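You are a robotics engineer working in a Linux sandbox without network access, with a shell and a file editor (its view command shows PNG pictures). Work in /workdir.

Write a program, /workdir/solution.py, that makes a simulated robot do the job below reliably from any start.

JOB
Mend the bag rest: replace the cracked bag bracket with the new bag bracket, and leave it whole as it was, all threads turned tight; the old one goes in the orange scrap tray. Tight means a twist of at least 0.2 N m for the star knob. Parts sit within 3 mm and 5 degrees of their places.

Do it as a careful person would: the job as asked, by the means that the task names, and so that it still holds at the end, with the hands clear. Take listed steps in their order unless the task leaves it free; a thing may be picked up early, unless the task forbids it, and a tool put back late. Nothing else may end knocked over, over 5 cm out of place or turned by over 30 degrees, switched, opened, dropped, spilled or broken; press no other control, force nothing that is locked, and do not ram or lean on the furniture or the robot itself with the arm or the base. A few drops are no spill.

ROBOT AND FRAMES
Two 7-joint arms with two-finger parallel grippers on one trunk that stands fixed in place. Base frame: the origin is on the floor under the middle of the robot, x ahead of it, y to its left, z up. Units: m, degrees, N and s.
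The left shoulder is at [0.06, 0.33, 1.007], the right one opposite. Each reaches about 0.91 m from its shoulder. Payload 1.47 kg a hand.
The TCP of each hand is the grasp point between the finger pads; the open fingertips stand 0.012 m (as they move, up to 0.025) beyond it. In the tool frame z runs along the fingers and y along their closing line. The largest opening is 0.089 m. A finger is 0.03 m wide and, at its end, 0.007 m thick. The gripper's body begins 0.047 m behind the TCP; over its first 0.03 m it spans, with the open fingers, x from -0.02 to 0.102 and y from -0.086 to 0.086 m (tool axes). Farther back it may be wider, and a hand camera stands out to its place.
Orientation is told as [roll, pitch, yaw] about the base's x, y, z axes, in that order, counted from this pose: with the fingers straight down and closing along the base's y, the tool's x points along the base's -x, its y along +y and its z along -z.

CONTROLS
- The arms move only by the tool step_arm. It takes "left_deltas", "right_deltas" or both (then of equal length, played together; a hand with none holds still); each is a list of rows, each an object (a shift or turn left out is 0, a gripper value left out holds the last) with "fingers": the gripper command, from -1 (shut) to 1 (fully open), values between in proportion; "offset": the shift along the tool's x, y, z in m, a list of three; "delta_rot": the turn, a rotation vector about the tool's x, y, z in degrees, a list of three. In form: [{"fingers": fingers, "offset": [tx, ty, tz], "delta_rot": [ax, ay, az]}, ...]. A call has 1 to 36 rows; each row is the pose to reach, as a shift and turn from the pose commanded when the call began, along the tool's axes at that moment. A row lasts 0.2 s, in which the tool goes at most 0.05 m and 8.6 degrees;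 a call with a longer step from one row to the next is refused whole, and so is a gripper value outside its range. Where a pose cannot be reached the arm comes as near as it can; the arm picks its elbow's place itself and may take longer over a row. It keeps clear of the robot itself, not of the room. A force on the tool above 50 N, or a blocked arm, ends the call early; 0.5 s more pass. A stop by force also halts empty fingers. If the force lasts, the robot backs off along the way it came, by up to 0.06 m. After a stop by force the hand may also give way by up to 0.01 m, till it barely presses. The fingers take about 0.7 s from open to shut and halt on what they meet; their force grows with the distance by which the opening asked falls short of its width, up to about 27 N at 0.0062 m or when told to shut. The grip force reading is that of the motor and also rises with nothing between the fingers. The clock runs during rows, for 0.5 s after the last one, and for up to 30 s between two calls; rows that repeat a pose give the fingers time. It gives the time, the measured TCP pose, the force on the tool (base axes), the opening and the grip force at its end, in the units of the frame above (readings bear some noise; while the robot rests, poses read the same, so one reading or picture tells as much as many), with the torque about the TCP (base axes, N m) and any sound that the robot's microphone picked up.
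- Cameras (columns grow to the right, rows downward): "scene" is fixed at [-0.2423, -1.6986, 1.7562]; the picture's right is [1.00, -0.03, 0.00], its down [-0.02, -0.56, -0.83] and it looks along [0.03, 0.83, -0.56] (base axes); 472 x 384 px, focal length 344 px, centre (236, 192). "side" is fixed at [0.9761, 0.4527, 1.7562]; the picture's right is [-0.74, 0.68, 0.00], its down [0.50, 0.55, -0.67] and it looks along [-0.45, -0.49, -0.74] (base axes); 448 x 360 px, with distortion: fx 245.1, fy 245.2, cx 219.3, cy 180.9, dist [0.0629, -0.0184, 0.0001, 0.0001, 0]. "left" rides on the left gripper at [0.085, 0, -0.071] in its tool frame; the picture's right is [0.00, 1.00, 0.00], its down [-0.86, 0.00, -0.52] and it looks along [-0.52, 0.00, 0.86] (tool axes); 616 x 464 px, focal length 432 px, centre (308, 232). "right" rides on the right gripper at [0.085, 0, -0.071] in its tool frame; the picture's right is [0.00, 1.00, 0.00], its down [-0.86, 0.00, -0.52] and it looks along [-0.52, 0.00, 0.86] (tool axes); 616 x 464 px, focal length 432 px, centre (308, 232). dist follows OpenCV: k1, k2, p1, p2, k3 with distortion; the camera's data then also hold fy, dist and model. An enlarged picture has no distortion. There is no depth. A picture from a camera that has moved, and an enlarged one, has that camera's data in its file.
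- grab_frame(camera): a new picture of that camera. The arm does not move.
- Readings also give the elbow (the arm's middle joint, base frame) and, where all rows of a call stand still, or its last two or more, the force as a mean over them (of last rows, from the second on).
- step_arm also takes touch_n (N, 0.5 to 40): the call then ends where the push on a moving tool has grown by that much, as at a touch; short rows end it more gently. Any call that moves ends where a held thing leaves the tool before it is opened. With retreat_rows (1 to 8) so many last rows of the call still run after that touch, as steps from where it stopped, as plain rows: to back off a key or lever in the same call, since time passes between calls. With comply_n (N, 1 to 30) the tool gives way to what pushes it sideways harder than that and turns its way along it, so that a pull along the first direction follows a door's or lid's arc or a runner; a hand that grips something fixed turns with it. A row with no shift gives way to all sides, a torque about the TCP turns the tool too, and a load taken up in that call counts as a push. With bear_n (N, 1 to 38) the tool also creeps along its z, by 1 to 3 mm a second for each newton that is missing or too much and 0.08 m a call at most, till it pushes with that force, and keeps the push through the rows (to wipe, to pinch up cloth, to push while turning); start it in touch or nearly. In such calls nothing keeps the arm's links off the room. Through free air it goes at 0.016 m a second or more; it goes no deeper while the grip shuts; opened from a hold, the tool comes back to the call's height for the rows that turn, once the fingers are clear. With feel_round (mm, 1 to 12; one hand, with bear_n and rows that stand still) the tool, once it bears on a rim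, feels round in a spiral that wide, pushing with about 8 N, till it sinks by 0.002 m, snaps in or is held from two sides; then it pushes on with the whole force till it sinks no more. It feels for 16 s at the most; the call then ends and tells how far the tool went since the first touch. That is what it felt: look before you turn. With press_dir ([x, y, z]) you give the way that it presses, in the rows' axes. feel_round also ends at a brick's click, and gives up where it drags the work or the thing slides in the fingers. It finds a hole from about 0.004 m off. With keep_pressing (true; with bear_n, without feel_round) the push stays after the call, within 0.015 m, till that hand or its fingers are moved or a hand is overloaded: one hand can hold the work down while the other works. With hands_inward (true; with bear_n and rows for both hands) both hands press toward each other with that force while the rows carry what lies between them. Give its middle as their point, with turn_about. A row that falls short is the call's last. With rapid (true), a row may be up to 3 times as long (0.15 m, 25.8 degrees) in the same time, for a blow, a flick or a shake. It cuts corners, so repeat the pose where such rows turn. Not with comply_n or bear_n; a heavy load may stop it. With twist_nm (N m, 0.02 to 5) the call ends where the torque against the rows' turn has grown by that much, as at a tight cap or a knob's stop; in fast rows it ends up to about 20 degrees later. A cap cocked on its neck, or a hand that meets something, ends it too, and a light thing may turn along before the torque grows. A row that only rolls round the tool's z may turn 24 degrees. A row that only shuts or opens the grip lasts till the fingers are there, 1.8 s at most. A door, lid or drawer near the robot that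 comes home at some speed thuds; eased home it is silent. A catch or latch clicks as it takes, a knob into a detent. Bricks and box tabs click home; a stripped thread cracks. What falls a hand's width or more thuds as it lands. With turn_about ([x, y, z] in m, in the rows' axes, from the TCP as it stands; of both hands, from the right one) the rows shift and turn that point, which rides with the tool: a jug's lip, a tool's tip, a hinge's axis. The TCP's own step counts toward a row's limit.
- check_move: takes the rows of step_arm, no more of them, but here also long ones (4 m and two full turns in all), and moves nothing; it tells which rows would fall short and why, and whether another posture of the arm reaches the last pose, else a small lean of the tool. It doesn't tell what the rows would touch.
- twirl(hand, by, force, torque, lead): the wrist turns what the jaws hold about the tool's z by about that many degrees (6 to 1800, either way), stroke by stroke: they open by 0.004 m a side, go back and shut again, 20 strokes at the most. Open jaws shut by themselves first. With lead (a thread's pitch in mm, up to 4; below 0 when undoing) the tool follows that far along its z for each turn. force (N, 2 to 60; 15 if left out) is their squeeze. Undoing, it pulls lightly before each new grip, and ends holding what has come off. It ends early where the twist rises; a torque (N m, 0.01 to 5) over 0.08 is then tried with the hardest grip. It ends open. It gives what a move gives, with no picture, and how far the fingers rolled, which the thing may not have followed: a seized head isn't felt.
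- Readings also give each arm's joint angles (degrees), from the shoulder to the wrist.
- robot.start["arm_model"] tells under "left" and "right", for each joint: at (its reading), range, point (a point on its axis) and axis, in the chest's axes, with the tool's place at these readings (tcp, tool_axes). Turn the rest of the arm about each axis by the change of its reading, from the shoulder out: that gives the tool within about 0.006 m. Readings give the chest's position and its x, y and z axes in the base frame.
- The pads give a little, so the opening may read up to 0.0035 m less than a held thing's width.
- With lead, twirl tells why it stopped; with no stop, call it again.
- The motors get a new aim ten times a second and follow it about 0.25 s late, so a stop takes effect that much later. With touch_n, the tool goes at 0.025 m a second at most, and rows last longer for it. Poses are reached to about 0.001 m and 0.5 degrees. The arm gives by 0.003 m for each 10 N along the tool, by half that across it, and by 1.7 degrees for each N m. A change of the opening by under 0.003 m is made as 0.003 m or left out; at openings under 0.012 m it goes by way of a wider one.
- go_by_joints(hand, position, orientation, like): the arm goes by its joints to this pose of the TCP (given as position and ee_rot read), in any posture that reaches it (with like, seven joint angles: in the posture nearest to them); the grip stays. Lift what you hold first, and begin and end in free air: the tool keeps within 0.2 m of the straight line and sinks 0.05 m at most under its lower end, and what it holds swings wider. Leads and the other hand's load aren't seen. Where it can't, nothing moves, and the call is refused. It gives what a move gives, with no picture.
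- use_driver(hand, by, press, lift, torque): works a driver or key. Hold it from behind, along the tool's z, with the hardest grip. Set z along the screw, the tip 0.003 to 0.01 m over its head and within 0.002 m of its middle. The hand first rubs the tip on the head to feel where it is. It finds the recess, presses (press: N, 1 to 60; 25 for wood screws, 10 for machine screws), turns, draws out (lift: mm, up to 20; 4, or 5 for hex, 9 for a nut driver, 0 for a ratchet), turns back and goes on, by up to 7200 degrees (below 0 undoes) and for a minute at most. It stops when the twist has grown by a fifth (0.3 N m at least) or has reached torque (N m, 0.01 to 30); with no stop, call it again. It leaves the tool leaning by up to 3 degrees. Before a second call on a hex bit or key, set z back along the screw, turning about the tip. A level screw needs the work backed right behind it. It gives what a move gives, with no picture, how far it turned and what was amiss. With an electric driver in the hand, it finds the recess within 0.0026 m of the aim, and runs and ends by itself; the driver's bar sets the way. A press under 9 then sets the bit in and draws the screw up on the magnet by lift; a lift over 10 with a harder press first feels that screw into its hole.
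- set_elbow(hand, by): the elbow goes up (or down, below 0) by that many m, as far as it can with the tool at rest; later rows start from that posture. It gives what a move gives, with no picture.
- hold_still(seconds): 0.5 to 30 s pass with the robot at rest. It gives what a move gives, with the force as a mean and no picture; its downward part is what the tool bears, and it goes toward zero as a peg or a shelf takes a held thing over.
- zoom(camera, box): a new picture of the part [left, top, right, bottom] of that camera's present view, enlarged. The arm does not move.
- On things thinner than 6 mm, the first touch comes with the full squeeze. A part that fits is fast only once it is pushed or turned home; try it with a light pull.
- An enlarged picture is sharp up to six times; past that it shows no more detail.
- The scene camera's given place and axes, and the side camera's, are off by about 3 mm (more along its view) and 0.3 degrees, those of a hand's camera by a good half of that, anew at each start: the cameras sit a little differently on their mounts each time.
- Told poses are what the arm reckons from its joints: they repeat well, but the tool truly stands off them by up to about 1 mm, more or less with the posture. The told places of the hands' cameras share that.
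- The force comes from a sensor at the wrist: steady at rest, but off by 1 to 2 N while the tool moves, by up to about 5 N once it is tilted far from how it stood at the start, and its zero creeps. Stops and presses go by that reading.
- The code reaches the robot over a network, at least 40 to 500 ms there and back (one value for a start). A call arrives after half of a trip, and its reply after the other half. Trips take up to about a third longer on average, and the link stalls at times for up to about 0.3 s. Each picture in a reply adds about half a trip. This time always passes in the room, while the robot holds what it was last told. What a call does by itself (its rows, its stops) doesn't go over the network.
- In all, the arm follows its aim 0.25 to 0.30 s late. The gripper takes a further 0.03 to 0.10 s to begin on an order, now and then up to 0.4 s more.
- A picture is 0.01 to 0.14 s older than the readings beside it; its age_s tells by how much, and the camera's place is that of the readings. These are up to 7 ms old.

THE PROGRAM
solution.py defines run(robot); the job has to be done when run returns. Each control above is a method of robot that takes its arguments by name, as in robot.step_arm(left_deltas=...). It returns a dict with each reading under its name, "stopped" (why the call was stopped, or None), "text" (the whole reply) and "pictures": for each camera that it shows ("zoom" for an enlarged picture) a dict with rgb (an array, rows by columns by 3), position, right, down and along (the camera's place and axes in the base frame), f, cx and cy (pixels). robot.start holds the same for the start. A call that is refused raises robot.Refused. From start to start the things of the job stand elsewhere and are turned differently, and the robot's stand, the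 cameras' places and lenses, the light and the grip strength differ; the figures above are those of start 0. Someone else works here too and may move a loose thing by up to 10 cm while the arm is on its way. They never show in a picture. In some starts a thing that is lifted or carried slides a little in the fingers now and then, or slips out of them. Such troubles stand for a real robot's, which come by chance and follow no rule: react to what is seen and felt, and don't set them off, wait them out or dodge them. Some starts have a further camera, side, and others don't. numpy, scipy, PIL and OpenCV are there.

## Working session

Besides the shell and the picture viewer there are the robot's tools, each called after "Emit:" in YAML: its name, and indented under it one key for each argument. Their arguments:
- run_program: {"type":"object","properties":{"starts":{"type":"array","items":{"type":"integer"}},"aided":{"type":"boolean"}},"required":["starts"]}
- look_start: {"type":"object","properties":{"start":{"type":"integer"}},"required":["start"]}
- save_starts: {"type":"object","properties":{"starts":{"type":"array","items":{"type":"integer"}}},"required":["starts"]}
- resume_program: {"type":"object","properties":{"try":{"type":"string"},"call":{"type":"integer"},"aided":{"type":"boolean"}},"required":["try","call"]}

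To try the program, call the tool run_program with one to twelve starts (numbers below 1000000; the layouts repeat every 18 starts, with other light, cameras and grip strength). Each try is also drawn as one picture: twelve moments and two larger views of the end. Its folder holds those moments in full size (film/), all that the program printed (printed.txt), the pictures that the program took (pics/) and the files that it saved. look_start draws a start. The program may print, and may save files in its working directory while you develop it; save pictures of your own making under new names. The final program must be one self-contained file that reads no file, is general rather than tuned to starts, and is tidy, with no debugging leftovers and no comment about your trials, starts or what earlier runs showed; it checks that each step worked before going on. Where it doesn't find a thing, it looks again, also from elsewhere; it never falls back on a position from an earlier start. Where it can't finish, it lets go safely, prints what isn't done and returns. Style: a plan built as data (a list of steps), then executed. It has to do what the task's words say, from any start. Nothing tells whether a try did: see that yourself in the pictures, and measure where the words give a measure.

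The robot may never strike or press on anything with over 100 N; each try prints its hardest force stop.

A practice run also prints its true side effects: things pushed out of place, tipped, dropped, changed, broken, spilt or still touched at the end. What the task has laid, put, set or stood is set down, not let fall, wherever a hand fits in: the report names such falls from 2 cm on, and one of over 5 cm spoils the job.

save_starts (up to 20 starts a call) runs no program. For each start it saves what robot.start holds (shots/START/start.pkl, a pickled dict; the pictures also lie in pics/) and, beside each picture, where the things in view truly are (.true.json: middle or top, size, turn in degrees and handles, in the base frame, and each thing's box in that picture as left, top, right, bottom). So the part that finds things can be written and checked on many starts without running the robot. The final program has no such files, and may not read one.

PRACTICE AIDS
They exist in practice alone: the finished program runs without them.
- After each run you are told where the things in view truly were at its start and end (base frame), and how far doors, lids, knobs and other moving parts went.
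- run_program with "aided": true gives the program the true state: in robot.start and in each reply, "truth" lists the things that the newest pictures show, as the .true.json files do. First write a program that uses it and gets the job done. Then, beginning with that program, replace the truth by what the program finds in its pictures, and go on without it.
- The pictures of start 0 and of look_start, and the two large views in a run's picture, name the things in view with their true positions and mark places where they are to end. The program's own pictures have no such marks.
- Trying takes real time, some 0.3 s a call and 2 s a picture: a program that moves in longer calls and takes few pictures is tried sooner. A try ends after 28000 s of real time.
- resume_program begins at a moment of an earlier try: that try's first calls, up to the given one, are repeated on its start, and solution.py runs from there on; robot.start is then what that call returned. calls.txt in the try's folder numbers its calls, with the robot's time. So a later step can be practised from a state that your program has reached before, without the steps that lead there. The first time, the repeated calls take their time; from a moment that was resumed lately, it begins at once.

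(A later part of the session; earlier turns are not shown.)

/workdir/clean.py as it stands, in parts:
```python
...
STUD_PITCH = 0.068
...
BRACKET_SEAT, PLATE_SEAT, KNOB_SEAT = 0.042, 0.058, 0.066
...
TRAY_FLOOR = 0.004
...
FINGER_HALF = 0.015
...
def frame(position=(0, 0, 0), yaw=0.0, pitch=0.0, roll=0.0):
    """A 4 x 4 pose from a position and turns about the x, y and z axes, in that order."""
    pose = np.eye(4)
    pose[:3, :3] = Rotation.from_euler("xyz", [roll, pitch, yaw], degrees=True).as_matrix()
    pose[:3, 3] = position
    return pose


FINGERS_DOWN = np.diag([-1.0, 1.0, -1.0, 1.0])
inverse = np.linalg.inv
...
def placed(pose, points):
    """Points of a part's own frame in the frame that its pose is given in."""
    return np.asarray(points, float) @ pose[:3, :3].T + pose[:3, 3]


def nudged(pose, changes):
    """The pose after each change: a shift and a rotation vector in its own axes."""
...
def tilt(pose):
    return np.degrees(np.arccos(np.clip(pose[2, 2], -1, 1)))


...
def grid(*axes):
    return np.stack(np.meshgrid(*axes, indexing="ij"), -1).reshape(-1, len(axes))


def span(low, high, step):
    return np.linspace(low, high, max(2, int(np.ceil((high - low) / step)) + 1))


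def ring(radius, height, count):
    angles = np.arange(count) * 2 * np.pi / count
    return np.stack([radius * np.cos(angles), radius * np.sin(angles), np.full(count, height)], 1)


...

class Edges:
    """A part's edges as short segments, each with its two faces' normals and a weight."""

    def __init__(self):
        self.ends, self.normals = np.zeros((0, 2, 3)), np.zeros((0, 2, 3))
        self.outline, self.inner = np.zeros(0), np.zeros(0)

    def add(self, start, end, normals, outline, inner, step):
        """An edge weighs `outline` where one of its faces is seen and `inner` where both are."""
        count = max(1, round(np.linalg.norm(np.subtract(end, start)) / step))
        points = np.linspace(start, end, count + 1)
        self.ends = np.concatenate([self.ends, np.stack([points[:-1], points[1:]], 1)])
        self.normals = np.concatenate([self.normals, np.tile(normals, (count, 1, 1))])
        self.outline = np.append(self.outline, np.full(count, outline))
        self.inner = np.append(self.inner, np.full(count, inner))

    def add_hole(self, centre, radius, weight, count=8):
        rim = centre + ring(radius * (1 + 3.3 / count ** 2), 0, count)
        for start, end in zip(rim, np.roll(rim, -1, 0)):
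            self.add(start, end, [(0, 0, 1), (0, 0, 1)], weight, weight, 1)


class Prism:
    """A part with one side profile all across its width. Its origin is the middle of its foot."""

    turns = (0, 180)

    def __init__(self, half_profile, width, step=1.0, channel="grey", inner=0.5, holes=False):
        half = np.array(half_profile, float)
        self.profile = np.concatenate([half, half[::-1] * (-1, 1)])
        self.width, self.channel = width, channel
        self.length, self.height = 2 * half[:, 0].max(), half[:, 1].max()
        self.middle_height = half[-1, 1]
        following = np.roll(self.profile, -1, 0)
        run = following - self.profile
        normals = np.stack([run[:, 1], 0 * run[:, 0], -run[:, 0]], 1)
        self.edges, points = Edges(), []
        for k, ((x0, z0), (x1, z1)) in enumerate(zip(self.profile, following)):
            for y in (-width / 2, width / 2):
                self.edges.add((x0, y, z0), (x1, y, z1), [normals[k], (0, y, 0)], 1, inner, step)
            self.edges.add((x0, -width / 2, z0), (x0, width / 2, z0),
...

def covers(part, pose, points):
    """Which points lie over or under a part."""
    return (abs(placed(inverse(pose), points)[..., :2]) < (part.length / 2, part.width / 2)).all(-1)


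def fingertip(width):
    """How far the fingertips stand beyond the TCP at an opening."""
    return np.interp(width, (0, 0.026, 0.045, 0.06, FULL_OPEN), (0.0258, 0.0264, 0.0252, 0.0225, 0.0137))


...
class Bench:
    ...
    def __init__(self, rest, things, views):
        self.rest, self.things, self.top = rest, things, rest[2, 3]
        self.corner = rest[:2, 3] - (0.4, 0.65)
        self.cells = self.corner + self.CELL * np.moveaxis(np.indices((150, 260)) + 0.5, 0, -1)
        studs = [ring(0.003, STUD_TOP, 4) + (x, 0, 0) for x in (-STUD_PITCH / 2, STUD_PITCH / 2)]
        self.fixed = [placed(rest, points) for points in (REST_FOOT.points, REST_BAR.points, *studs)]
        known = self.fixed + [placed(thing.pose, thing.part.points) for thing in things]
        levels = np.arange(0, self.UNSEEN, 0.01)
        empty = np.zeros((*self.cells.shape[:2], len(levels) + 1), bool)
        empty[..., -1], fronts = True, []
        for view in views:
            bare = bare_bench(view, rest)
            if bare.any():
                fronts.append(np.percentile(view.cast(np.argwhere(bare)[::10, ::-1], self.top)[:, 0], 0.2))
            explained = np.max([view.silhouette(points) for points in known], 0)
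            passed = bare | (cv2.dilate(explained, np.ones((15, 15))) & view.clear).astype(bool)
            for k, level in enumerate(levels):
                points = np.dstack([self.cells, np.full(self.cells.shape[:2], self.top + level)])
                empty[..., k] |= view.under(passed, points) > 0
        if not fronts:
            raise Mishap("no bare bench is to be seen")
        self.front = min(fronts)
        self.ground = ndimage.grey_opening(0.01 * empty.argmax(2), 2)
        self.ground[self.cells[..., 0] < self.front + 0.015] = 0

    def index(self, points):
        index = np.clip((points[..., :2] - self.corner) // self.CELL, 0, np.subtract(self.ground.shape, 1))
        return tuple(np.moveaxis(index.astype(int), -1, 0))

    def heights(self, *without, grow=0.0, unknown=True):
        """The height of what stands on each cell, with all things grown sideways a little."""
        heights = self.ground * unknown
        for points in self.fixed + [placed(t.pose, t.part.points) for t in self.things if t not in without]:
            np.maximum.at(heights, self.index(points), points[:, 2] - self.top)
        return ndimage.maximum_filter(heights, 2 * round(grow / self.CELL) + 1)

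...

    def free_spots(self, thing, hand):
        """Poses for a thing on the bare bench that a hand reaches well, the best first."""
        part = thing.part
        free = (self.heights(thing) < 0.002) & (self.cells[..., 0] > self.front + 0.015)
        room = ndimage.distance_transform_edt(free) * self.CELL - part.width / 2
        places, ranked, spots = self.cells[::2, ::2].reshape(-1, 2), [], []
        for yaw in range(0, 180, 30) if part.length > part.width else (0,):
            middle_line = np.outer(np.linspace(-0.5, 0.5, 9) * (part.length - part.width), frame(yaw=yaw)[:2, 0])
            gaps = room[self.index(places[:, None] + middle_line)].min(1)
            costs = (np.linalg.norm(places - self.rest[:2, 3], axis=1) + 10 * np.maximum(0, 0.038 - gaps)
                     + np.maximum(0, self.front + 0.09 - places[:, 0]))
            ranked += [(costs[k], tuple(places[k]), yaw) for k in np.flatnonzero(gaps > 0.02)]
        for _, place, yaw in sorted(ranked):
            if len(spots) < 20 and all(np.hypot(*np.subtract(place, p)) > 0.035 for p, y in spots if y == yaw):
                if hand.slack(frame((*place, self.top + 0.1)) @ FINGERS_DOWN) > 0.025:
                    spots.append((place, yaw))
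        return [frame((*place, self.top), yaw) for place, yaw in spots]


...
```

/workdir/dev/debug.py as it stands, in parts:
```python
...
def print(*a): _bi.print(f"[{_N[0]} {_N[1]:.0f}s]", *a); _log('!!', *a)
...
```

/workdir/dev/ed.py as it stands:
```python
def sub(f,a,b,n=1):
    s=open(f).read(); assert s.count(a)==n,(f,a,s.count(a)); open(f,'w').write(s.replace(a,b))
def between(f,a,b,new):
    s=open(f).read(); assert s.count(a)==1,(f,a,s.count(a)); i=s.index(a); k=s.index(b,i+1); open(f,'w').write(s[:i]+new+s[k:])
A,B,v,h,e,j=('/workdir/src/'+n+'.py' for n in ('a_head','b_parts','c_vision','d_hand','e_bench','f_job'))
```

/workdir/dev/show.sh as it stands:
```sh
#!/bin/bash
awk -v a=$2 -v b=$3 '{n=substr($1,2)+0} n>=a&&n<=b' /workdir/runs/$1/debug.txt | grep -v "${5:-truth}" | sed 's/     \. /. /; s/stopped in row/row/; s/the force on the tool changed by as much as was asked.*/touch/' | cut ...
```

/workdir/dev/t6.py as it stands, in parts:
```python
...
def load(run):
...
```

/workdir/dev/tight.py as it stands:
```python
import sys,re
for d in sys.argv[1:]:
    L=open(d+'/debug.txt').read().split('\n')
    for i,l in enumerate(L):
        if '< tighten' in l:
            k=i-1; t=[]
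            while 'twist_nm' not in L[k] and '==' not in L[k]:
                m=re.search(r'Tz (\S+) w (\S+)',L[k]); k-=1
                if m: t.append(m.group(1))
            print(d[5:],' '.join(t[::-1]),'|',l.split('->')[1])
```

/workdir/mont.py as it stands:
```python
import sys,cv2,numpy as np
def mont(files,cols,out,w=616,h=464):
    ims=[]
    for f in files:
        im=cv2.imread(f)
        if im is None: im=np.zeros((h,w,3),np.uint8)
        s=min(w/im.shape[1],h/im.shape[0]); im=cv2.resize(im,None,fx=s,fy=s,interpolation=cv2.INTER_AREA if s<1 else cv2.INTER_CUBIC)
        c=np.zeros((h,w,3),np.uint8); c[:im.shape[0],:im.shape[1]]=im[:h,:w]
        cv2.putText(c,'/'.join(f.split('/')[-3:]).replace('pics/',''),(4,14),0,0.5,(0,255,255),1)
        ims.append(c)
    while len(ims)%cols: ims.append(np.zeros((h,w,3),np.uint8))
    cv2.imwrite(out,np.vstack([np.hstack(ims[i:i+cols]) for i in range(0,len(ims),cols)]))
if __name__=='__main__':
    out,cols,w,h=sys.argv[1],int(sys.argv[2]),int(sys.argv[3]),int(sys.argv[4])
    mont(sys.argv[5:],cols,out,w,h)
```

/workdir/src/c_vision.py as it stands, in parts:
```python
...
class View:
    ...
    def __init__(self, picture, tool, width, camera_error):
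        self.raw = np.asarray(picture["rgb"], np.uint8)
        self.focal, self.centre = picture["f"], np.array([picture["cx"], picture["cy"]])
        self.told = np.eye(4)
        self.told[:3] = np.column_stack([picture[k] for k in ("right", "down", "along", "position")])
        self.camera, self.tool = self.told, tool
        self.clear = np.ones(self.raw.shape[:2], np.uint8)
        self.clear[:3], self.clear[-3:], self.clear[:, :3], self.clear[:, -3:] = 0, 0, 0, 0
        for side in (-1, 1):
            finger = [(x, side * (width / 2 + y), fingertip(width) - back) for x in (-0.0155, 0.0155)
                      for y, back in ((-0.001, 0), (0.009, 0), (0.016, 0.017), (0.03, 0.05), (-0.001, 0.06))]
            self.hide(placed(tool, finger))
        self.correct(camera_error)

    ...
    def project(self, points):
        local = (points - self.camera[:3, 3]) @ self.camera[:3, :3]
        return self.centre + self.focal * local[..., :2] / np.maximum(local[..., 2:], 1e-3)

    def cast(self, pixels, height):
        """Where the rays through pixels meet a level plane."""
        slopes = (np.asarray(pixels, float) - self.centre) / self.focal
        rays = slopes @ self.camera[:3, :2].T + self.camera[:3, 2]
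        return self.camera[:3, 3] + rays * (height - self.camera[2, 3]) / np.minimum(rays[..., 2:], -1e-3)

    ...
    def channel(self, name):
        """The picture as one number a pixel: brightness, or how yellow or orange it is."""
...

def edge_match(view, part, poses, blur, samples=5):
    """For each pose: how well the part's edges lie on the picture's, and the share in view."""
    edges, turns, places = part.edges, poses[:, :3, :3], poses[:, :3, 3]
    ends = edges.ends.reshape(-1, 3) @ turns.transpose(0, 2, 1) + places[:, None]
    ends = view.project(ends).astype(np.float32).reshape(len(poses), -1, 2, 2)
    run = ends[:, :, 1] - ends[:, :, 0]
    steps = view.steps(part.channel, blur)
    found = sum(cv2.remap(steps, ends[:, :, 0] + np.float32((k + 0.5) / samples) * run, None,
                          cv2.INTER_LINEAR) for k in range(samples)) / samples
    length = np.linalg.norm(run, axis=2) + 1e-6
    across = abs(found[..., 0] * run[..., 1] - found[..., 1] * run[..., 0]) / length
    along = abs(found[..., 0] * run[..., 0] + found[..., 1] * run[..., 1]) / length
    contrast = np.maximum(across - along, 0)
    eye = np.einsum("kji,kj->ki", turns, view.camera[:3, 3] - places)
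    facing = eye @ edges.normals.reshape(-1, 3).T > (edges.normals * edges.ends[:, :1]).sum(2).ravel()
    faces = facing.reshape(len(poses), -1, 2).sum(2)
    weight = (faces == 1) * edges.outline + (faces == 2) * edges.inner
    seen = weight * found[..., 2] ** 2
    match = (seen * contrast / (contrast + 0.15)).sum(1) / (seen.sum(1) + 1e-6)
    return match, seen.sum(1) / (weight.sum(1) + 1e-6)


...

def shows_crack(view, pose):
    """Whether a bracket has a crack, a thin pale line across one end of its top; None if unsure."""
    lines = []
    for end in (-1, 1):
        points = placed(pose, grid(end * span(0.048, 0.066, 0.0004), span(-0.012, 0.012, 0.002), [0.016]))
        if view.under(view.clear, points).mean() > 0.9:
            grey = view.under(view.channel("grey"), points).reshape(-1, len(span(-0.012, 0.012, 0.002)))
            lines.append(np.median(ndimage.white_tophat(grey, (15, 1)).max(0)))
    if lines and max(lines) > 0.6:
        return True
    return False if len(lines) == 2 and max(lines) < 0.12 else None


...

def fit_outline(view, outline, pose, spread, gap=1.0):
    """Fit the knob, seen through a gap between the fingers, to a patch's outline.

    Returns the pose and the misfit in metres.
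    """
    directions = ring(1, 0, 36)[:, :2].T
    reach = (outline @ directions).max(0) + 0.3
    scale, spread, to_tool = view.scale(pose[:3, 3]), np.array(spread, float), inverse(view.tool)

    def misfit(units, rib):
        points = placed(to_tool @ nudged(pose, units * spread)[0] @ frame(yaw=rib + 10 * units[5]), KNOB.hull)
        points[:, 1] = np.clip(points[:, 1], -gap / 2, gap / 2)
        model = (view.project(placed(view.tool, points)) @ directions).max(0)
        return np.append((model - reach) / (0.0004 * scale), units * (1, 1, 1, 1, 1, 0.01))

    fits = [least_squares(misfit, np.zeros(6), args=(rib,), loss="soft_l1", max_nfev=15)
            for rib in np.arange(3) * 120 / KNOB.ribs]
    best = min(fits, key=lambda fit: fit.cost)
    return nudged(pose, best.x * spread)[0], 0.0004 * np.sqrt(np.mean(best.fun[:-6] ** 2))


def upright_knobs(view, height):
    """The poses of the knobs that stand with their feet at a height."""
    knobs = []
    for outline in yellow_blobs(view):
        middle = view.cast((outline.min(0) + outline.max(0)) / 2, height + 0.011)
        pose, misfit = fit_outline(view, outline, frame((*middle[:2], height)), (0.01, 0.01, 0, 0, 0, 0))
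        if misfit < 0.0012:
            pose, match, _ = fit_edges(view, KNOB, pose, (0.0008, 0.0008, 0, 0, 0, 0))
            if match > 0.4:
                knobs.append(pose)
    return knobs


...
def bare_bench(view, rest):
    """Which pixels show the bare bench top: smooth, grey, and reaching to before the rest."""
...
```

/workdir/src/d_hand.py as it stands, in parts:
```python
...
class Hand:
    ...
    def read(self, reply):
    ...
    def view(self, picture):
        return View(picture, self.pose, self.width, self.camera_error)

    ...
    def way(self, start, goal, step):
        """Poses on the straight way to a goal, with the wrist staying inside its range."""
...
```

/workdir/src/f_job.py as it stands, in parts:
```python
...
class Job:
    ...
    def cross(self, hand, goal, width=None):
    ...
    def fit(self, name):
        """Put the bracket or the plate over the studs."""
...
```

```bash
cd /workdir && dev/show.sh 021_start43 8 24 170 'truth\|search\|crack\|sight\|fit ' ; dev/show.sh 021_start37 125 125 220 xx | head -3; for s in 35 41 43 46 47 48 49 52 53 36 37 40; do echo $s $(grep -m2 "set_" runs/021_start$s/debug.txt | sed -E 's/.*\. ([lr]) set_ 0 \{[^}]*\} (\[[^]]*\]).* j ([-0-9,]+).*/\1 \2 \3;/'); done; grep -c go_b runs/021*/debug.txt; python - <<'E'
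import pickle,glob
for s in range(18):
    try: d=pickle.load(open(f'/workdir/shots/{s}/start.pkl','rb'))
    except: continue
    print(s, d['left_position'], [round(x) for x in d['left_joint angles'][:3]], d['right_position'], [round(x) for x in d['right_joint angles'][:3]])
E
```

```text
[8 15s] . l step 5  [0.5449, 0.0589, 1.11] [0.0, 0.0, -0.1] F [0.2, 0.2, -0.1] Tz 0.01 w 0.0888 g 0 j 33,18,-6,71,2,92,-152  
[10 22s] . r set_ 0 {'hand': 'right', 'by': 0.3} [0.5288, -0.2954, 1.0134] [0.0, 0.0, -0.1] F [-0.1, -0.3, 0.3] Tz 0.0 w 0.0888 g 0 j -92,10,101,111,-10,71,-168  right ha
[11 25s] . r go_b 0 {'hand': 'right', 'position': [0.5288, -0.2954, 1.0134], 'orientation': [0.0, 0.0, -0.1], 'like': [20, -10, -10, 115, 0, 78, -175.67891192735394]} [0.
[12 27s] . r step 8  [0.5443, -0.2811, 1.1098] [0.1, 0.1, -0.1] F [0.0, 0.0, 0.1] Tz -0.01 w 0.0888 g 0 j 10,2,-5,90,0,87,-174  
[13 27s]  < map_bench -> None
[13 27s] == measure the rest
[14 36s] . l step 17  [0.4197, 0.3498, 1.05] [-0.1, 0.0, 33.0] F [0.3, 0.1, 0.0] Tz 0.0 w 0.0888 g 0 j 18,-24,-17,126,-7,78,-143  
[15 37s] . r set_ 0 {'hand': 'right', 'by': 0.3} [0.5443, -0.281, 1.1098] [0.1, 0.1, -0.1] F [-0.1, -0.3, 0.1] Tz 0.01 w 0.0888 g 0 j 10,2,-5,91,0,87,-174  right hand out
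[16 42s] . r step 18  [0.6793, -0.0773, 0.8875] [0.2, 0.0, -22.5] F [-0.1, -0.3, 0.0] Tz 0.0 w 0.0888 g 0 j 24,45,-3,65,2,70,-136  
[18 44s] . r step 4  [0.6791, -0.0783, 0.8874] [0.0, 0.1, -113.2] F [0.0, -0.2, 0.2] Tz 0.0 w 0.0888 g 0 j 33,46,-19,65,14,71,-52  
[20 46s] . r step 4  [0.6791, -0.0778, 0.8882] [-0.2, 0.1, 157.0] F [0.3, -0.2, 0.3] Tz -0.02 w 0.0888 g 0 j 42,49,-34,64,26,73,33  
[22 48s] . r step 4  [0.6795, -0.0778, 0.8878] [-0.2, -0.1, 67.2] F [0.0, 0.0, 0.1] Tz 0.0 w 0.0888 g 0 j 48,54,-47,63,38,77,118  
[23 48s]  < calibrate right _ 0.0050 -> None
[23 48s]      rest (0.6811,-0.0749,0.7380 y89.9 t0.0) cam [-0.47 -1.06 -0.93 -0.01 -0.01  0.  ] 8
[24 51s] . r set_ 0 {'hand': 'right', 'by': 0.3} [0.6796, -0.0768, 0.8885] [-0.2, -0.1, 67.4] F [-0.1, -0.2, 0.0] Tz 0.01 w 0.0888 g 0 j 30,45,-13,65,10,70,130  right han
[125 283s]    truth new(0.706,-0.295,0.740 y179 t0) plate(0.654,-0.413,0.740 y180 t0) knob(0.633,-0.192,0.740 y-106 t0) knob(0.633,-0.122,0.740 y-157 t0) old(0.705,0.067,0.744 y172 t0) tray(0.710,0.066,0.740 y-8 t0)
[125 283s]    fit BRACKET (0.7077,-0.2964,0.7405 y179.3 t0.0) m0.67 s1.00 d [11.7 14.3  0. ] [  0.    0.  -19.5]
[125 283s]    crack False
35 l [0.3492, 0.1771, 1.1155] 47,-29,-14,119,-7,90,-145; r [0.4391, -0.1459, 1.0112] 70,-14,-40,121,-10,71,-146;
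41 l [0.3662, 0.1385, 1.1042] 61,-24,-22,116,-9,87,-139; r [0.4101, -0.2146, 1.0736] 43,-23,-20,120,-8,81,-154;
43 l [0.3845, 0.074, 1.0943] 40,-12,-1,109,0,83,-142; r [0.5288, -0.2955, 1.0134] -88,15,99,110,-15,72,-164;
46 l [0.4502, 0.1034, 1.0157] 27,-5,3,114,0,71,-150; r [0.4076, -0.2184, 1.0273] 56,-26,-31,128,-14,75,-149;
47 l [0.4446, 0.1288, 1.0565] 53,-10,-23,112,-4,77,-149; r [0.4777, -0.2896, 1.0141] 32,-12,-24,121,-5,70,-170;
48 l [0.3506, 0.1746, 1.1078] 52,-30,-17,120,-9,89,-142; r [0.3451, -0.1859, 1.1164] 52,-31,-17,120,-9,91,-143;
49 l [0.4509, 0.1061, 1.0395] 28,-6,2,111,0,74,-150; r [0.4237, -0.1843, 1.0518] 62,-21,-34,120,-12,78,-148;
52 l [0.4954, 0.1083, 1.0322] 16,2,11,104,0,74,-153; r [0.4188, -0.196, 1.0361] 64,-24,-36,124,-14,76,-146;
53 l [0.4192, 0.1969, 1.0776] 38,-19,-15,118,-5,81,-155; r [0.4322, -0.1657, 1.0185] 76,-21,-46,122,-15,73,-143;
36 l [0.3598, 0.1546, 1.0884] 43,-26,-10,121,-4,84,-145; r [0.4146, -0.2055, 1.0565] 41,-21,-18,122,-7,78,-154;
37 l [0.443, 0.1339, 1.0312] 54,-10,-25,116,-5,73,-149; r [0.3962, -0.2393, 1.062] 43,-28,-22,126,-10,81,-155;
40 l [0.3724, 0.1212, 1.111] 60,-21,-21,113,-7,87,-139; r [0.4376, -0.2195, 1.0311] 31,-17,-13,123,-4,73,-160;
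runs/021_start35/debug.txt:0
runs/021_start36/debug.txt:0
runs/021_start37/debug.txt:0
runs/021_start40/debug.txt:0
runs/021_start41/debug.txt:0
runs/021_start43/debug.txt:1
runs/021_start46/debug.txt:0
runs/021_start47/debug.txt:0
runs/021_start48/debug.txt:0
runs/021_start49/debug.txt:0
runs/021_start52/debug.txt:0
runs/021_start53/debug.txt:0
0 [0.4503, 0.2134, 1.013] [77, -24, -52] [0.4248, -0.1835, 1.07] [83, -28, -48]
1 [0.3849, 0.0722, 1.1172] [37, -12, 1] [0.4678, -0.2479, 1.0186] [92, -36, -64]
2 [0.4289, 0.1745, 1.0552] [68, -20, -38] [0.4116, -0.2096, 1.0553] [79, -34, -46]
3 [0.432, 0.1651, 1.0628] [40, -14, -14] [0.3664, -0.1384, 1.1061] [58, -24, -20]
4 [0.4488, 0.1117, 1.0166] [27, -6, 2] [0.4291, -0.2675, 1.0164] [92, -52, -58]
5 [0.4524, 0.0978, 1.0224] [27, -4, 3] [0.418, -0.2589, 1.1185] [90, -44, -49]
6 [0.4211, 0.192, 1.0521] [39, -19, -15] [0.3726, -0.1202, 1.1129] [58, -20, -19]
7 [0.3733, 0.1179, 1.0818] [61, -21, -22] [0.3851, -0.2562, 1.0683] [73, -43, -41]
8 [0.4505, 0.1066, 1.0501] [30, -6, 0] [0.4728, -0.3515, 1.0314] [82, -42, -63]
9 [0.4556, 0.0821, 1.0511] [25, -2, 7] [0.5531, -0.3324, 1.0251] [108, -48, -78]
10 [0.4312, 0.1683, 1.0271] [39, -15, -14] [0.42, -0.1951, 1.0632] [81, -30, -47]
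11 [0.3833, 0.0797, 1.1141] [40, -13, -2] [0.3975, -0.2368, 1.0604] [76, -39, -44]
12 [0.3748, 0.1131, 1.0885] [52, -19, -14] [0.4368, -0.1527, 1.032] [83, -20, -50]
13 [0.3773, 0.1035, 1.0927] [51, -17, -13] [0.3822, -0.2609, 1.057] [73, -44, -42]
14 [0.3878, 0.0548, 1.0675] [37, -10, 2] [0.4595, -0.2734, 1.0149] [88, -40, -62]
15 [0.415, 0.2048, 1.0175] [83, -35, -51] [0.3783, -0.1019, 1.076] [48, -17, -10]
16 [0.4469, 0.12, 1.0455] [52, -8, -22] [0.3992, -0.2346, 1.0974] [77, -37, -42]
17 [0.3723, 0.1215, 1.1077] [63, -22, -23] [0.4334, -0.1618, 1.024] [85, -23, -52]
```

```bash
cd /workdir && dev/show.sh 021_start40 132 139 200 xx; grep -n "^126\|^ *126" runs/021_start40/calls.txt | cut -c1-600; python dev/tight.py runs/021_start* | cut -c1-200 | tail -30
```

```text
[132 324s]    truth new(0.538,-0.154,0.740 y105 t0) plate(0.644,-0.293,0.740 y-180 t0) knob(0.733,-0.253,0.740 y-109 t0) knob(0.621,-0.224,0.740 y-163 t0) old(0.662,0.113,0.744 y-175 t0) tray(0.662,0.
[132 324s]    fit BRACKET (0.5782,-0.0765,0.7383 y102.2 t0.0) m0.09 s0.82 d [-5.4 -1.1  0. ] [0. 0. 2.]
[132 324s]    search 554 1.0s ['(0.5367,-0.1551,0.7383 y105.2 t0.0) m0.53 s0.63', '(0.6520,0.0031,0.7383 y89.0 t0.0) m0.30 s0.41']
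[132 324s]    crack None
[132 324s]  < sight new bracket _ -> (0.5367,-0.1551,0.7383 y105.2 t0.0)
[132 324s]  < choose_grip new bracket studs -> (right (0.5367,-0.1551,0.7383 y-74.8 t0.0) (0.0000,0.0000,0.0293 y180.0 t180.0))
[133 329s] . r step 8  [0.536, -0.1549, 0.8554] [0.1, -0.1, -75.2] F [0.0, 0.2, 0.0] Tz -0.01 w 0.0564 g 0 j 5,15,16,118,-6,48,-80  
[134 329s]    truth new(0.538,-0.154,0.740 y105 t0) plate(0.644,-0.293,0.740 y-180 t0) knob(0.733,-0.253,0.740 y-109 t0) knob(0.621,-0.224,0.740 y-163 t0) old(0.662,0.113,0.744 y-175 t0) tray(0.662,0.
[134 329s]    fit BRACKET (0.5370,-0.1549,0.7383 y105.2 t0.0) m0.69 s0.81 d [ 0.2 -0.3  0. ] [ 0.  0. -0.]
[134 329s]    crack None
[134 329s]  < sight new bracket _ -> (0.5370,-0.1549,0.7383 y105.2 t0.0)
[135 331s] . r step 2  [0.537, -0.1548, 0.8198] [0.0, -0.1, -74.7] F [0.1, 0.1, 0.2] Tz 0.0 w 0.0564 g 0 j 6,19,15,119,-8,43,-80  
[136 334s] . r step 14 {'touch_n': 4} [0.5371, -0.155, 0.7675] [0.1, -0.2, -74.7] F [0.1, -0.3, 0.2] Tz 0.0 w 0.0564 g 0 j 7,26,14,120,-10,36,-78  
[137 336s] . r step 1  [0.5371, -0.155, 0.7677] [0.1, -0.2, -74.7] F [-0.3, -0.3, 0.6] Tz 0.02 w 0.0359 g 27 j 7,26,14,120,-10,36,-78  
[138 338s] . r step 4 {'touch_n': 12} [0.5366, -0.1549, 0.7823] [0.1, -0.2, -74.8] F [0.2, -0.2, -1.2] Tz 0.01 w 0.0359 g 28 j 6,24,14,120,-10,37,-78  
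[138 338s]  < pick_up new bracket studs -> right
[139 341s] . r step 12  [0.6788, -0.0766, 0.8555] [0.1, 0.1, -90.2] F [-0.2, 0.0, -1.4] Tz 0.01 w 0.0359 g 28 j 15,47,11,68,-9,66,-63  
[139 341s]  < carry right studs -> (0.6790,-0.0760,0.7803 y-90.1 t0.0)
126:126 315.7 s step_arm
021_start35 0.0 0.02 0.15 0.15 0.2 0.21 0.23 0.25 0.28 0.33 |  0.3050
021_start35 -0.01 -0.02 0.09 0.14 0.13 0.14 0.17 0.17 0.24 0.25 0.34 |  0.3050
021_start36 -0.01 0.05 0.21 0.21 0.18 0.25 0.31 0.29 |  0.3100
021_start36 -0.02 0.0 0.11 0.1 0.16 0.14 0.16 0.15 0.14 0.27 0.25 0.32 |  0.3050
021_start37 -0.01 0.01 0.09 0.11 0.1 0.13 0.16 0.16 0.19 0.16 0.25 0.25 0.3 0.32 |  0.3200
021_start37 0.0 0.01 0.21 0.21 0.25 0.25 0.34 0.33 |  0.3350
021_start40 0.02 0.03 0.23 0.26 0.31 0.33 |  0.3000
021_start40 -0.01 0.06 0.17 0.1 0.19 0.15 0.23 0.24 0.29 0.34 |  0.3250
021_start41 -0.01 0.01 0.18 0.18 0.22 0.18 0.27 0.29 0.29 |  0.3000
021_start41 -0.01 -0.01 0.05 0.08 0.1 0.16 0.15 0.23 0.25 0.27 0.27 0.33 |  0.3100
021_start43 0.0 0.01 0.14 0.13 0.17 0.11 0.18 0.22 0.25 0.24 0.2 0.16 0.15 0.03 0.22 0.27 0.25 0.34 0.33 |  0.3350
021_start43 0.02 0.02 0.13 0.1 0.2 0.26 0.26 0.32 0.32 |  0.3000
021_start46 0.02 0.02 0.23 0.25 0.26 0.28 0.31 0.31 0.39 |  0.3300
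021_start46 0.03 0.05 0.12 0.14 0.14 0.15 0.19 0.27 0.24 0.24 0.24 0.22 0.14 0.19 0.13 0.11 0.14 0.12 0.27 0.28 0.34 0.34 |  0.3100
021_start48 -0.01 -0.01 0.14 0.15 0.18 0.18 0.24 0.24 0.22 0.24 0.27 0.35 |  0.3200
021_start48 -0.01 -0.03 0.08 0.11 0.11 0.13 0.15 0.14 0.2 0.23 0.19 0.26 0.3 0.18 0.36 0.41 |  0.3950
021_start49 0.0 0.02 0.13 0.13 0.18 0.16 0.21 0.19 0.15 0.13 0.13 0.08 0.04 0.12 0.23 0.19 0.25 0.29 0.34 |  0.3150
021_start49 -0.01 -0.05 0.13 0.15 0.13 0.19 0.16 0.26 0.27 0.27 0.36 |  0.3250
021_start52 0.0 0.03 0.19 0.17 0.24 0.23 0.25 0.25 0.31 0.33 |  0.3200
021_start52 0.03 0.02 0.12 0.16 0.13 0.17 0.25 0.22 0.28 0.31 0.34 0.33 |  0.3050
021_start53 0.0 0.01 0.11 0.1 0.16 0.1 0.14 0.24 0.23 0.22 0.21 0.21 0.15 0.17 0.14 0.13 0.09 0.25 0.32 0.29 |  0.3050
021_start53 -0.01 0.0 0.07 0.12 0.18 0.18 0.2 0.2 0.27 0.31 |  0.3000
```

```bash
cd /workdir && cat dev/t6.py; ls runs/021_start47/pics | tr '\n' ' ' | cut -c1-900; grep -n "truth" runs/021_start47/debug.txt | sed -n 18,24p | cut -c1-120
```

```text
exec(open('dev/t1.py').read())
def load(run):
    M,F=pickle.load(open(f'runs/{run}/meta.pkl','rb'))
    files=sorted(f for f in glob.glob(f'runs/{run}/pics/*.png') if '/000_' not in f)
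    out=[]
    for m,f in zip(M,files):
        j=json.load(open(f[:-3]+'json')); p={k:np.array(v) if isinstance(v,list) else v for k,v in j.items()}
        p['rgb']=cv2.imread(f)[:,:,::-1].copy()
        v=View(p,m['tool'],m['width'],m['err']); v.n=m['n']; v.meta=m; v.file=f; v.fits=[x for x in F if x[0]==m['n']]
        t=m['truth']; v.truth=t or []
        out.append(v)
    return out
PARTS=dict(KNOB=KNOB,PLATE=PLATE,BRACKET=BRACKET,TRAY=TRAY)
def true_pose(t): return frame((*t['centre'][:2],t['centre'][2]-t['size'][2]/2),t['yaw'])
000_left.json 000_left.png 000_right.json 000_right.png 000_scene.json 000_scene.png 000_side.json 000_side.png 003_left.json 003_left.png 007_right.json 007_right.png 013_right.json 013_right.png 015_right.json 015_right.png 018_right.json 018_right.png 020_right.json 020_right.png 034_left.json 034_left.png 036_left.json 036_left.png 039_left.json 039_left.png 041_left.json 041_left.png 084_right.json 084_right.png 116_right.json 116_right.png 126_right.json 126_right.png 133_right.json 133_right.png 154_right.json 154_right.png 156_right.json 156_right.png 161_left.json 161_left.png 165_right.json 165_right.png 171_left.json 171_left.png 175_right.json 175_right.png 180_left.json 180_left.png 185_right.json 185_right.png 191_left.json 191_left.png 196_right.json 196_right.png 201_right.json 201_right.png 204_right.json 204_right.png 208_left.json 208_left.png 213_right.json 213_right.
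229:[129 365s]    truth new(0.646,-0.316,0.740 y141 t0) plate(0.593,0.028,0.740 y-120 t0) knob(0.582,-0.141,0.740 y-108 
242:[134 376s]    truth new(0.646,-0.316,0.740 y141 t0) plate(0.593,0.028,0.740 y-120 t0) knob(0.582,-0.141,0.740 y-108 
254:[138 387s]    truth new(0.646,-0.316,0.740 y141 t0) plate(0.593,0.028,0.740 y-120 t0) knob(0.582,-0.141,0.740 y-108 
264:[142 398s]    truth new(0.646,-0.316,0.740 y141 t0) plate(0.593,0.028,0.740 y-120 t0) knob(0.582,-0.141,0.740 y-108 
276:[147 410s]    truth new(0.646,-0.316,0.740 y141 t0) plate(0.593,0.028,0.740 y-120 t0) knob(0.582,-0.141,0.740 y-108 
287:[152 421s]    truth new(0.646,-0.316,0.740 y141 t0) plate(0.593,0.028,0.740 y-120 t0) knob(0.582,-0.141,0.740 y-108 
299:[157 431s]    truth new(0.646,-0.316,0.740 y141 t0) plate(0.593,0.028,0.740 y-120 t0) knob(0.582,-0.141,0.740 y-108 
```

```bash
cd /workdir && python mont.py /tmp/m.png 2 616 464 runs/021_start47/pics/116_right.png runs/021_start47/pics/126_right.png runs/021_start47/pics/084_right.png runs/021_start47/pics/018_right.png
```

```text
(no output)
```

View /tmp/m.png

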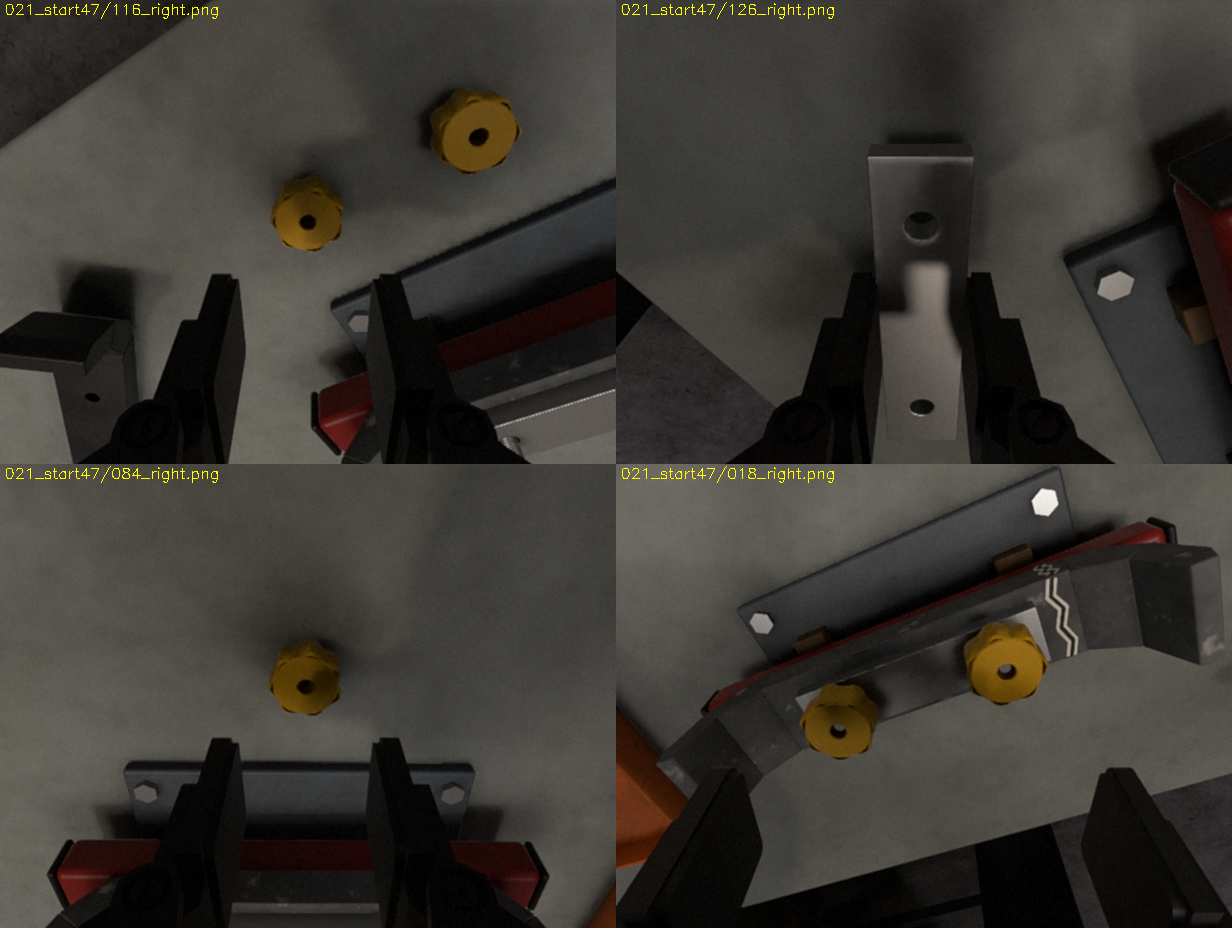

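```bash
cd /workdir && cp -r src /tmp/src_021 && cp -r src dev/src_021 && python - <<'E'
exec(open('dev/ed.py').read())
# ---- parts
between(B,'class Edges:','def covers','''class Edges:
    """A part's edges as short segments, each with its two faces' normals and a weight."""

    def __init__(self, channel):
        self.channel = channel
        self.ends, self.normals = np.zeros((0, 2, 3)), np.zeros((0, 2, 3))
        self.outline, self.inner = np.zeros(0), np.zeros(0)

    def add(self, start, end, normals, outline, inner, step=1.0):
        """An edge weighs `outline` where one of its faces is seen and `inner` where both are."""
        count = max(1, round(np.linalg.norm(np.subtract(end, start)) / step))
        points = np.linspace(start, end, count + 1)
        self.ends = np.concatenate([self.ends, np.stack([points[:-1], points[1:]], 1)])
        self.normals = np.concatenate([self.normals, np.tile(normals, (count, 1, 1))])
        self.outline = np.append(self.outline, np.full(count, outline))
        self.inner = np.append(self.inner, np.full(count, inner))

    def add_hole(self, centre, radius, facing=1, count=8):
        rim = centre + ring(radius * (1 + 3.3 / count ** 2), 0, count)
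        for start, end in zip(rim, np.roll(rim, -1, 0)):
            self.add(start, end, [(0, 0, facing)] * 2, 1, 1)


class Prism:
    """A part with one side profile all across its width. Its origin is the middle of its foot."""

    turns = (0, 180)

    def __init__(self, half_profile, width, step=1.0, channel="grey", inner=0.5, holes=False):
        half = np.array(half_profile, float)
        profile = np.concatenate([half, half[::-1] * (-1, 1)])
        self.length, self.width, self.height = 2 * half[:, 0].max(), width, half[:, 1].max()
        self.middle_height = half[-1, 1]
        following = np.roll(profile, -1, 0)
        run = following - profile
        normals = np.stack([run[:, 1], 0 * run[:, 0], -run[:, 0]], 1)
        self.edges, points = Edges(channel), []
        for k, ((x0, z0), (x1, z1)) in enumerate(zip(profile, following)):
            for y in (-width / 2, width / 2):
                self.edges.add((x0, y, z0), (x1, y, z1), [normals[k], (0, y, 0)], 1, inner, step)
            self.edges.add((x0, -width / 2, z0), (x0, width / 2, z0),
                           [normals[k - 1], normals[k]], 1.5, inner, step)
            for share, y in grid(span(0, 1, 0.004 / np.hypot(*run[k])), span(-width / 2, width / 2, 0.004)):
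                points.append((x0 + share * (x1 - x0), y, z0 + share * (z1 - z0)))
        self.points = np.array(points)
        for x in (-STUD_PITCH / 2, STUD_PITCH / 2) if holes else ():
            self.edges.add_hole((x, 0, self.middle_height), 0.0039)
            self.edges.add_hole((x, 0, 0), 0.0039, -1)


class Knob:
    """The star knob: a round body with seven ribs and a hole through its middle."""

    turns = tuple(range(0, 360, 30))
    width, length, height, middle_height, ribs = 0.026, 0.026, 0.018, 0.018, 7

    def __init__(self):
        self.hull = np.concatenate([ring(0.0115, 0, 21), ring(0.0132, self.height, 21)] + [
            placed(frame(yaw=aside), ring(radius - 0.00005 * abs(aside), height, self.ribs))
            for aside in (-6, 0, 6) for radius, height in ((0.0141, 0.004), (0.0147, 0.0167))])
        self.points = np.concatenate([ring(r, z, 16) for r in (0.004, 0.009, 0.014) for z in (0, self.height)])
        self.hole, self.edges = Edges("gold"), Edges("gold")
        self.hole.add_hole((0, 0, self.height), 0.003, count=12)
        self.edges.add_hole((0, 0, self.height), 0.003)
        self.edges.add_hole((0, 0, 0), 0.003, -1)
        profile = np.array([(0, 0, 0), (0.0118, 0, 0), (0.0139, 0, 0.004), (0.0145, 0, 0.0167),
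                            (0.0135, 0, self.height), (0, 0, self.height)])
        normals = np.cross((0, 1, 0), np.diff(profile, axis=0))
        for yaw, k in itertools.product(range(0, 360, 24), range(1, 5)):
            left, middle, right = (frame(yaw=yaw + aside) for aside in (-12, 0, 12))
            self.edges.add(placed(left, profile[k]), placed(right, profile[k]),
                           placed(middle, normals[k - 1:k + 1]), 1, k in (1, 4))
            if k < 3:
                self.edges.add(*placed(middle, profile[k:k + 2]),
                               [placed(left, normals[k]), placed(right, normals[k])], 1, 0, 0.006)


BRACKET = Prism([(0.068, 0), (0.098, 0.0135), (0.104, 0.047), (0.095, 0.050), (0.0905, 0.0255),
                 (0.068, 0.016)], 0.036, 0.018, holes=True)
PLATE = Prism([(0.052, 0), (0.052, 0.008)], 0.024, 0.012, holes=True)
TRAY = Prism([(0.123, 0), (0.125, 0.030)], 0.100, 0.025, "orange", inner=1)
TRAY.points[(abs(TRAY.points[:, :2]) < (0.121, 0.047)).all(1), 2] = TRAY_FLOOR
REST_BAR = Prism([(0.113, 0), (0.113, BRACKET_SEAT)], 0.034)
REST_FOOT = Prism([(0.078, 0), (0.078, 0.011)], 0.096)
KNOB = Knob()


def middle(part, pose):
    return placed(pose, (0, 0, part.middle_height / 2))


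''')
s=open(B).read()
s+='''

def askew_grips(part, pose):
    """Grips for a part that lies any way: (cost, the tool's pose in the part's frame)."""
    if part is KNOB:
        ways = grid(range(0, 360, 15), [0], range(-15, 165, 15), [0])
    else:
        ways = grid(part.turns, (0, 90, 180, 270), range(-45, 60, 15), np.arange(-2, 3) * 0.1 * part.length)
    for yaw, roll, pitch, offset in ways:
        side = frame((offset, 0, part.middle_height / 2), yaw, 0, roll) @ frame(pitch=pitch)
        slope = tilt(pose @ side)
        if slope < 48:
            grip = side @ FINGERS_DOWN
            reach = fingertip(gripped_width(part, inverse(grip))) + FINGER_HALF * np.sin(np.radians(slope)) / 2
            for cost, depth in ((0, 0.003), (0.4, -0.001)):
                yield cost + slope / 25 + 15 * abs(offset) + abs(pitch) / 50, grip @ frame((0, 0, depth - reach))


def gripped_width(part, held):
    """The opening of the fingers on a part that has a pose in the tool frame."""
    return part.middle_height if abs(held[1, 2]) > 0.7 else part.width


def slant(part, held, lean):
    """The pose nearest to upright in which a held part can meet the ground, the tool leaning no more than so far."""
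    along = held[2, :3] * (part is KNOB, 1, 1) + (0, 1e-6, 0)
    axis = np.cross(along, (0, 0, -1))
    excess = max(0, np.degrees(np.arctan2(np.linalg.norm(axis), -along[2])) - lean)
    pose = nudged(np.eye(4), [0, 0, 0, *(excess * axis / np.linalg.norm(axis))])[0]
    return frame(-middle(part, pose) * (1, 1, 0) - (0, 0, placed(pose, part.points)[:, 2].min())) @ pose
'''
open(B,'w').write(s)

# ---- vision
between(v,'def edge_match','def shows_crack','''def edge_sums(view, edges, poses, blur, samples):
    """For each pose: the weight of the edges that the picture bears out, that it could, and of all."""
    turns, places = poses[:, :3, :3], poses[:, :3, 3]
    ends = edges.ends.reshape(-1, 3) @ turns.transpose(0, 2, 1) + places[:, None]
    ends = view.project(ends).astype(np.float32).reshape(len(poses), -1, 2, 2)
    run = ends[:, :, 1] - ends[:, :, 0]
    steps = view.steps(edges.channel, max(1.0, blur * view.scale(places.mean(0))))
    found = sum(cv2.remap(steps, ends[:, :, 0] + np.float32((k + 0.5) / samples) * run, None,
                          cv2.INTER_LINEAR) for k in range(samples)) / samples
    length = np.linalg.norm(run, axis=2) + 1e-6
    across = abs(found[..., 0] * run[..., 1] - found[..., 1] * run[..., 0]) / length
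    along = abs(found[..., 0] * run[..., 0] + found[..., 1] * run[..., 1]) / length
    contrast = np.maximum(across - along, 0)
    eye = np.einsum("kji,kj->ki", turns, view.camera[:3, 3] - places)
    facing = eye @ edges.normals.reshape(-1, 3).T > (edges.normals * edges.ends[:, :1]).sum(2).ravel()
    faces = facing.reshape(len(poses), -1, 2).sum(2)
    weight = (faces == 1) * edges.outline + (faces == 2) * edges.inner
    seen = weight * found[..., 2] ** 2
    return np.array([seen * contrast / (contrast + 0.15), seen, weight]).sum(2)


def edge_match(views, edges, poses, blur, samples=5):
    """For each pose: how well the edges lie on those of the pictures, and the share in view."""
    found, seen, weight = sum(edge_sums(view, edges, poses, blur, samples) for view in views)
    return found / (seen + 1e-6), seen / (weight + 1e-6)


def merit(match, share):
    """A match counts for more, the more of the part it rests on."""
    return 0.2 + (match - 0.2) * np.sqrt(share)


def fit_edges(views, edges, pose, spread):
    """Refine a pose within the given spread. Returns it with its match and its share in view."""
    random, spread = np.random.default_rng(0), np.array(spread, float)
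    best, scatter = np.zeros(6), np.eye(6)
    for share in (1, 0.5, 0.25, 0.12, 0.06):
        for _ in range(4):
            units = random.multivariate_normal(best, scatter, 200)
            units[0] = best
            worth = merit(*edge_match(views, edges, nudged(pose, units * spread), 0.4 * share * spread[:3].max()))
            elite = units[np.argsort(0.002 * (units ** 2 @ (spread > 0)) - worth)[:25]]
            steps, best = elite - best, elite[:8].mean(0)
            scatter = 0.3 * scatter + steps.T @ steps / len(steps) + np.eye(6) * (0.04 * share) ** 2
    pose = nudged(pose, best * spread)
    match, share = edge_match(views, edges, pose, 0.0004)
    return pose[0], match[0], share[0]


def search_yaws(part):
    return np.arange(0, 180, 24 * part.width / part.length)


def search_edges(views, part, poses, spread, count):
    """The best of many rough poses of a part, refined, best first."""
    worth = np.concatenate([merit(*edge_match(views, part.edges, poses[k:k + 2000], part.width / 12, 1))
                            for k in range(0, len(poses), 2000)] + [[]])
    fits, places = [], poses @ (0, 0, part.middle_height / 2, 1)
    while len(fits) < count and worth.max(initial=0) > 0:
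        best = worth.argmax()
        alike = poses[:, :3, 2] @ poses[best, :3, 2] > 0.7
        worth[alike & (np.linalg.norm(places - places[best], axis=1) < 0.42 * part.width)] = 0
        fits.append(fit_edges(views, part.edges, poses[best], spread))
    return sorted(fits, key=lambda fit: -merit(*fit[1:]))


''')
sub(v,'fit_edges(view, KNOB, pose,','fit_edges([view], KNOB.hole, pose,')
sub(v,'''def fit_outline(view, outline, pose, spread, gap=1.0):
    """Fit the knob, seen through a gap between the fingers, to a patch's outline.

    Returns the pose and the misfit in metres.
    """
    directions = ring(1, 0, 36)[:, :2].T
    reach = (outline @ directions).max(0) + 0.3
    scale, spread, to_tool = view.scale(pose[:3, 3]), np.array(spread, float), inverse(view.tool)

    def misfit(units, rib):
        points = placed(to_tool @ nudged(pose, units * spread)[0] @ frame(yaw=rib + 10 * units[5]), KNOB.hull)
        points[:, 1] = np.clip(points[:, 1], -gap / 2, gap / 2)
        model = (view.project(placed(view.tool, points)) @ directions).max(0)
        return np.append((model - reach) / (0.0004 * scale), units * (1, 1, 1, 1, 1, 0.01))

    fits = [least_squares(misfit, np.zeros(6), args=(rib,), loss="soft_l1", max_nfev=15)
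            for rib in np.arange(3) * 120 / KNOB.ribs]
    best = min(fits, key=lambda fit: fit.cost)
    return nudged(pose, best.x * spread)[0], 0.0004 * np.sqrt(np.mean(best.fun[:-6] ** 2))
''','''def fit_outline(view, outline, place):
    """Fit an upright knob near a place to a patch's outline. Returns its pose and the misfit in metres."""
    directions = ring(1, 0, 36)[:, :2].T
    reach = (outline @ directions).max(0) + 0.3

    def misfit(units, rib):
        pose = frame(place + (0.01 * units[0], 0.01 * units[1], 0), rib + 10 * units[2])
        model = (view.project(placed(pose, KNOB.hull)) @ directions).max(0)
        return np.append((model - reach) / (0.0004 * view.scale(place)), units * (1, 1, 0.01))

    fits = [least_squares(misfit, np.zeros(3), args=(rib,), loss="soft_l1", max_nfev=15)
            for rib in np.arange(3) * 120 / KNOB.ribs]
    best = min(fits, key=lambda fit: fit.cost)
    return frame(place + best.x * (0.01, 0.01, 0)), 0.0004 * np.sqrt(np.mean(best.fun[:-3] ** 2))
''')
sub(v,'''        middle = view.cast((outline.min(0) + outline.max(0)) / 2, height + 0.011)
        pose, misfit = fit_outline(view, outline, frame((*middle[:2], height)), (0.01, 0.01, 0, 0, 0, 0))
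''','''        place = view.cast((outline.min(0) + outline.max(0)) / 2, height + 0.011) - (0, 0, 0.011)
        pose, misfit = fit_outline(view, outline, place)
''')
sub(v,"        self.camera, self.tool = self.told, tool\n","        self.camera = self.told\n")
s=open(v).read()
s+='''

def may_show(view, part, rest):
    """Which pixels could belong to a part."""
    if part in (KNOB, TRAY):
        return view.channel("yellow" if part is KNOB else "orange") > 0.5
    return ndimage.binary_dilation(~bare_bench(view, rest), iterations=3) & (view.clear > 0)
'''
open(v,'w').write(s)

# ---- bench
sub(e,'''        self.fixed = [placed(rest, points) for points in (REST_FOOT.points, REST_BAR.points, *studs)]
        known = self.fixed + [placed(thing.pose, thing.part.points) for thing in things]
''','''        self.fixed = [placed(rest, points) for points in (REST_FOOT.points, REST_BAR.points, *studs)]
        known = self.fixed + [placed(thing.pose, thing.part.points) for thing in things]
''')
sub(e,'''    def heights(self, *without, grow=0.0, unknown=True):
        """The height of what stands on each cell, with all things grown sideways a little."""
        heights = self.ground * unknown
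        for points in self.fixed + [placed(t.pose, t.part.points) for t in self.things if t not in without]:
''','''    def heights(self, *without, grow=0.0, clutter=True, studs=True):
        """The height of what stands on each cell, with all things grown sideways a little."""
        heights = self.ground * clutter
        things = [placed(t.pose, t.part.points) for t in self.things if t not in without]
        for points in things + self.fixed[:None if studs else 2]:
''')
sub(e,'''    def free_spots(''','''    def resting_poses(self, part, places, heights):
        """How a part would lie with its middle over some places, with any side up and turned any way."""
        poses = []
        for roll, yaw in itertools.product((0, 90) if part is PLATE else (0, 90, 180, 270), search_yaws(part)):
            side = frame(roll=roll) @ frame((0, 0, -part.middle_height / 2))
            slopes = np.array([frame(yaw=yaw, pitch=sign * pitch)
                               for pitch in (0, 5, 10, 15, 21, 28, 38) for sign in (1, -1)])[1:]
            points = placed(side, part.edges.ends[::2, 0]) * (1, 0.5, 1) @ slopes[:, :3, :3].transpose(0, 2, 1)
            lifts = (heights[self.index(places[:, None, None] + points)] - points[..., 2]).max(2)
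            lying = slopes[lifts.argmin(1)]
            lying[:, :3, 3] = places + np.outer(lifts.min(1), (0, 0, 1))
            poses.append(lying @ side)
        return np.concatenate(poses)

    def free_spots(''')
E
grep -n "tool\b" src/c_vision.py | head
```

```text
6:    def __init__(self, picture, tool, width, camera_error):
17:            self.hide(placed(tool, finger))
```

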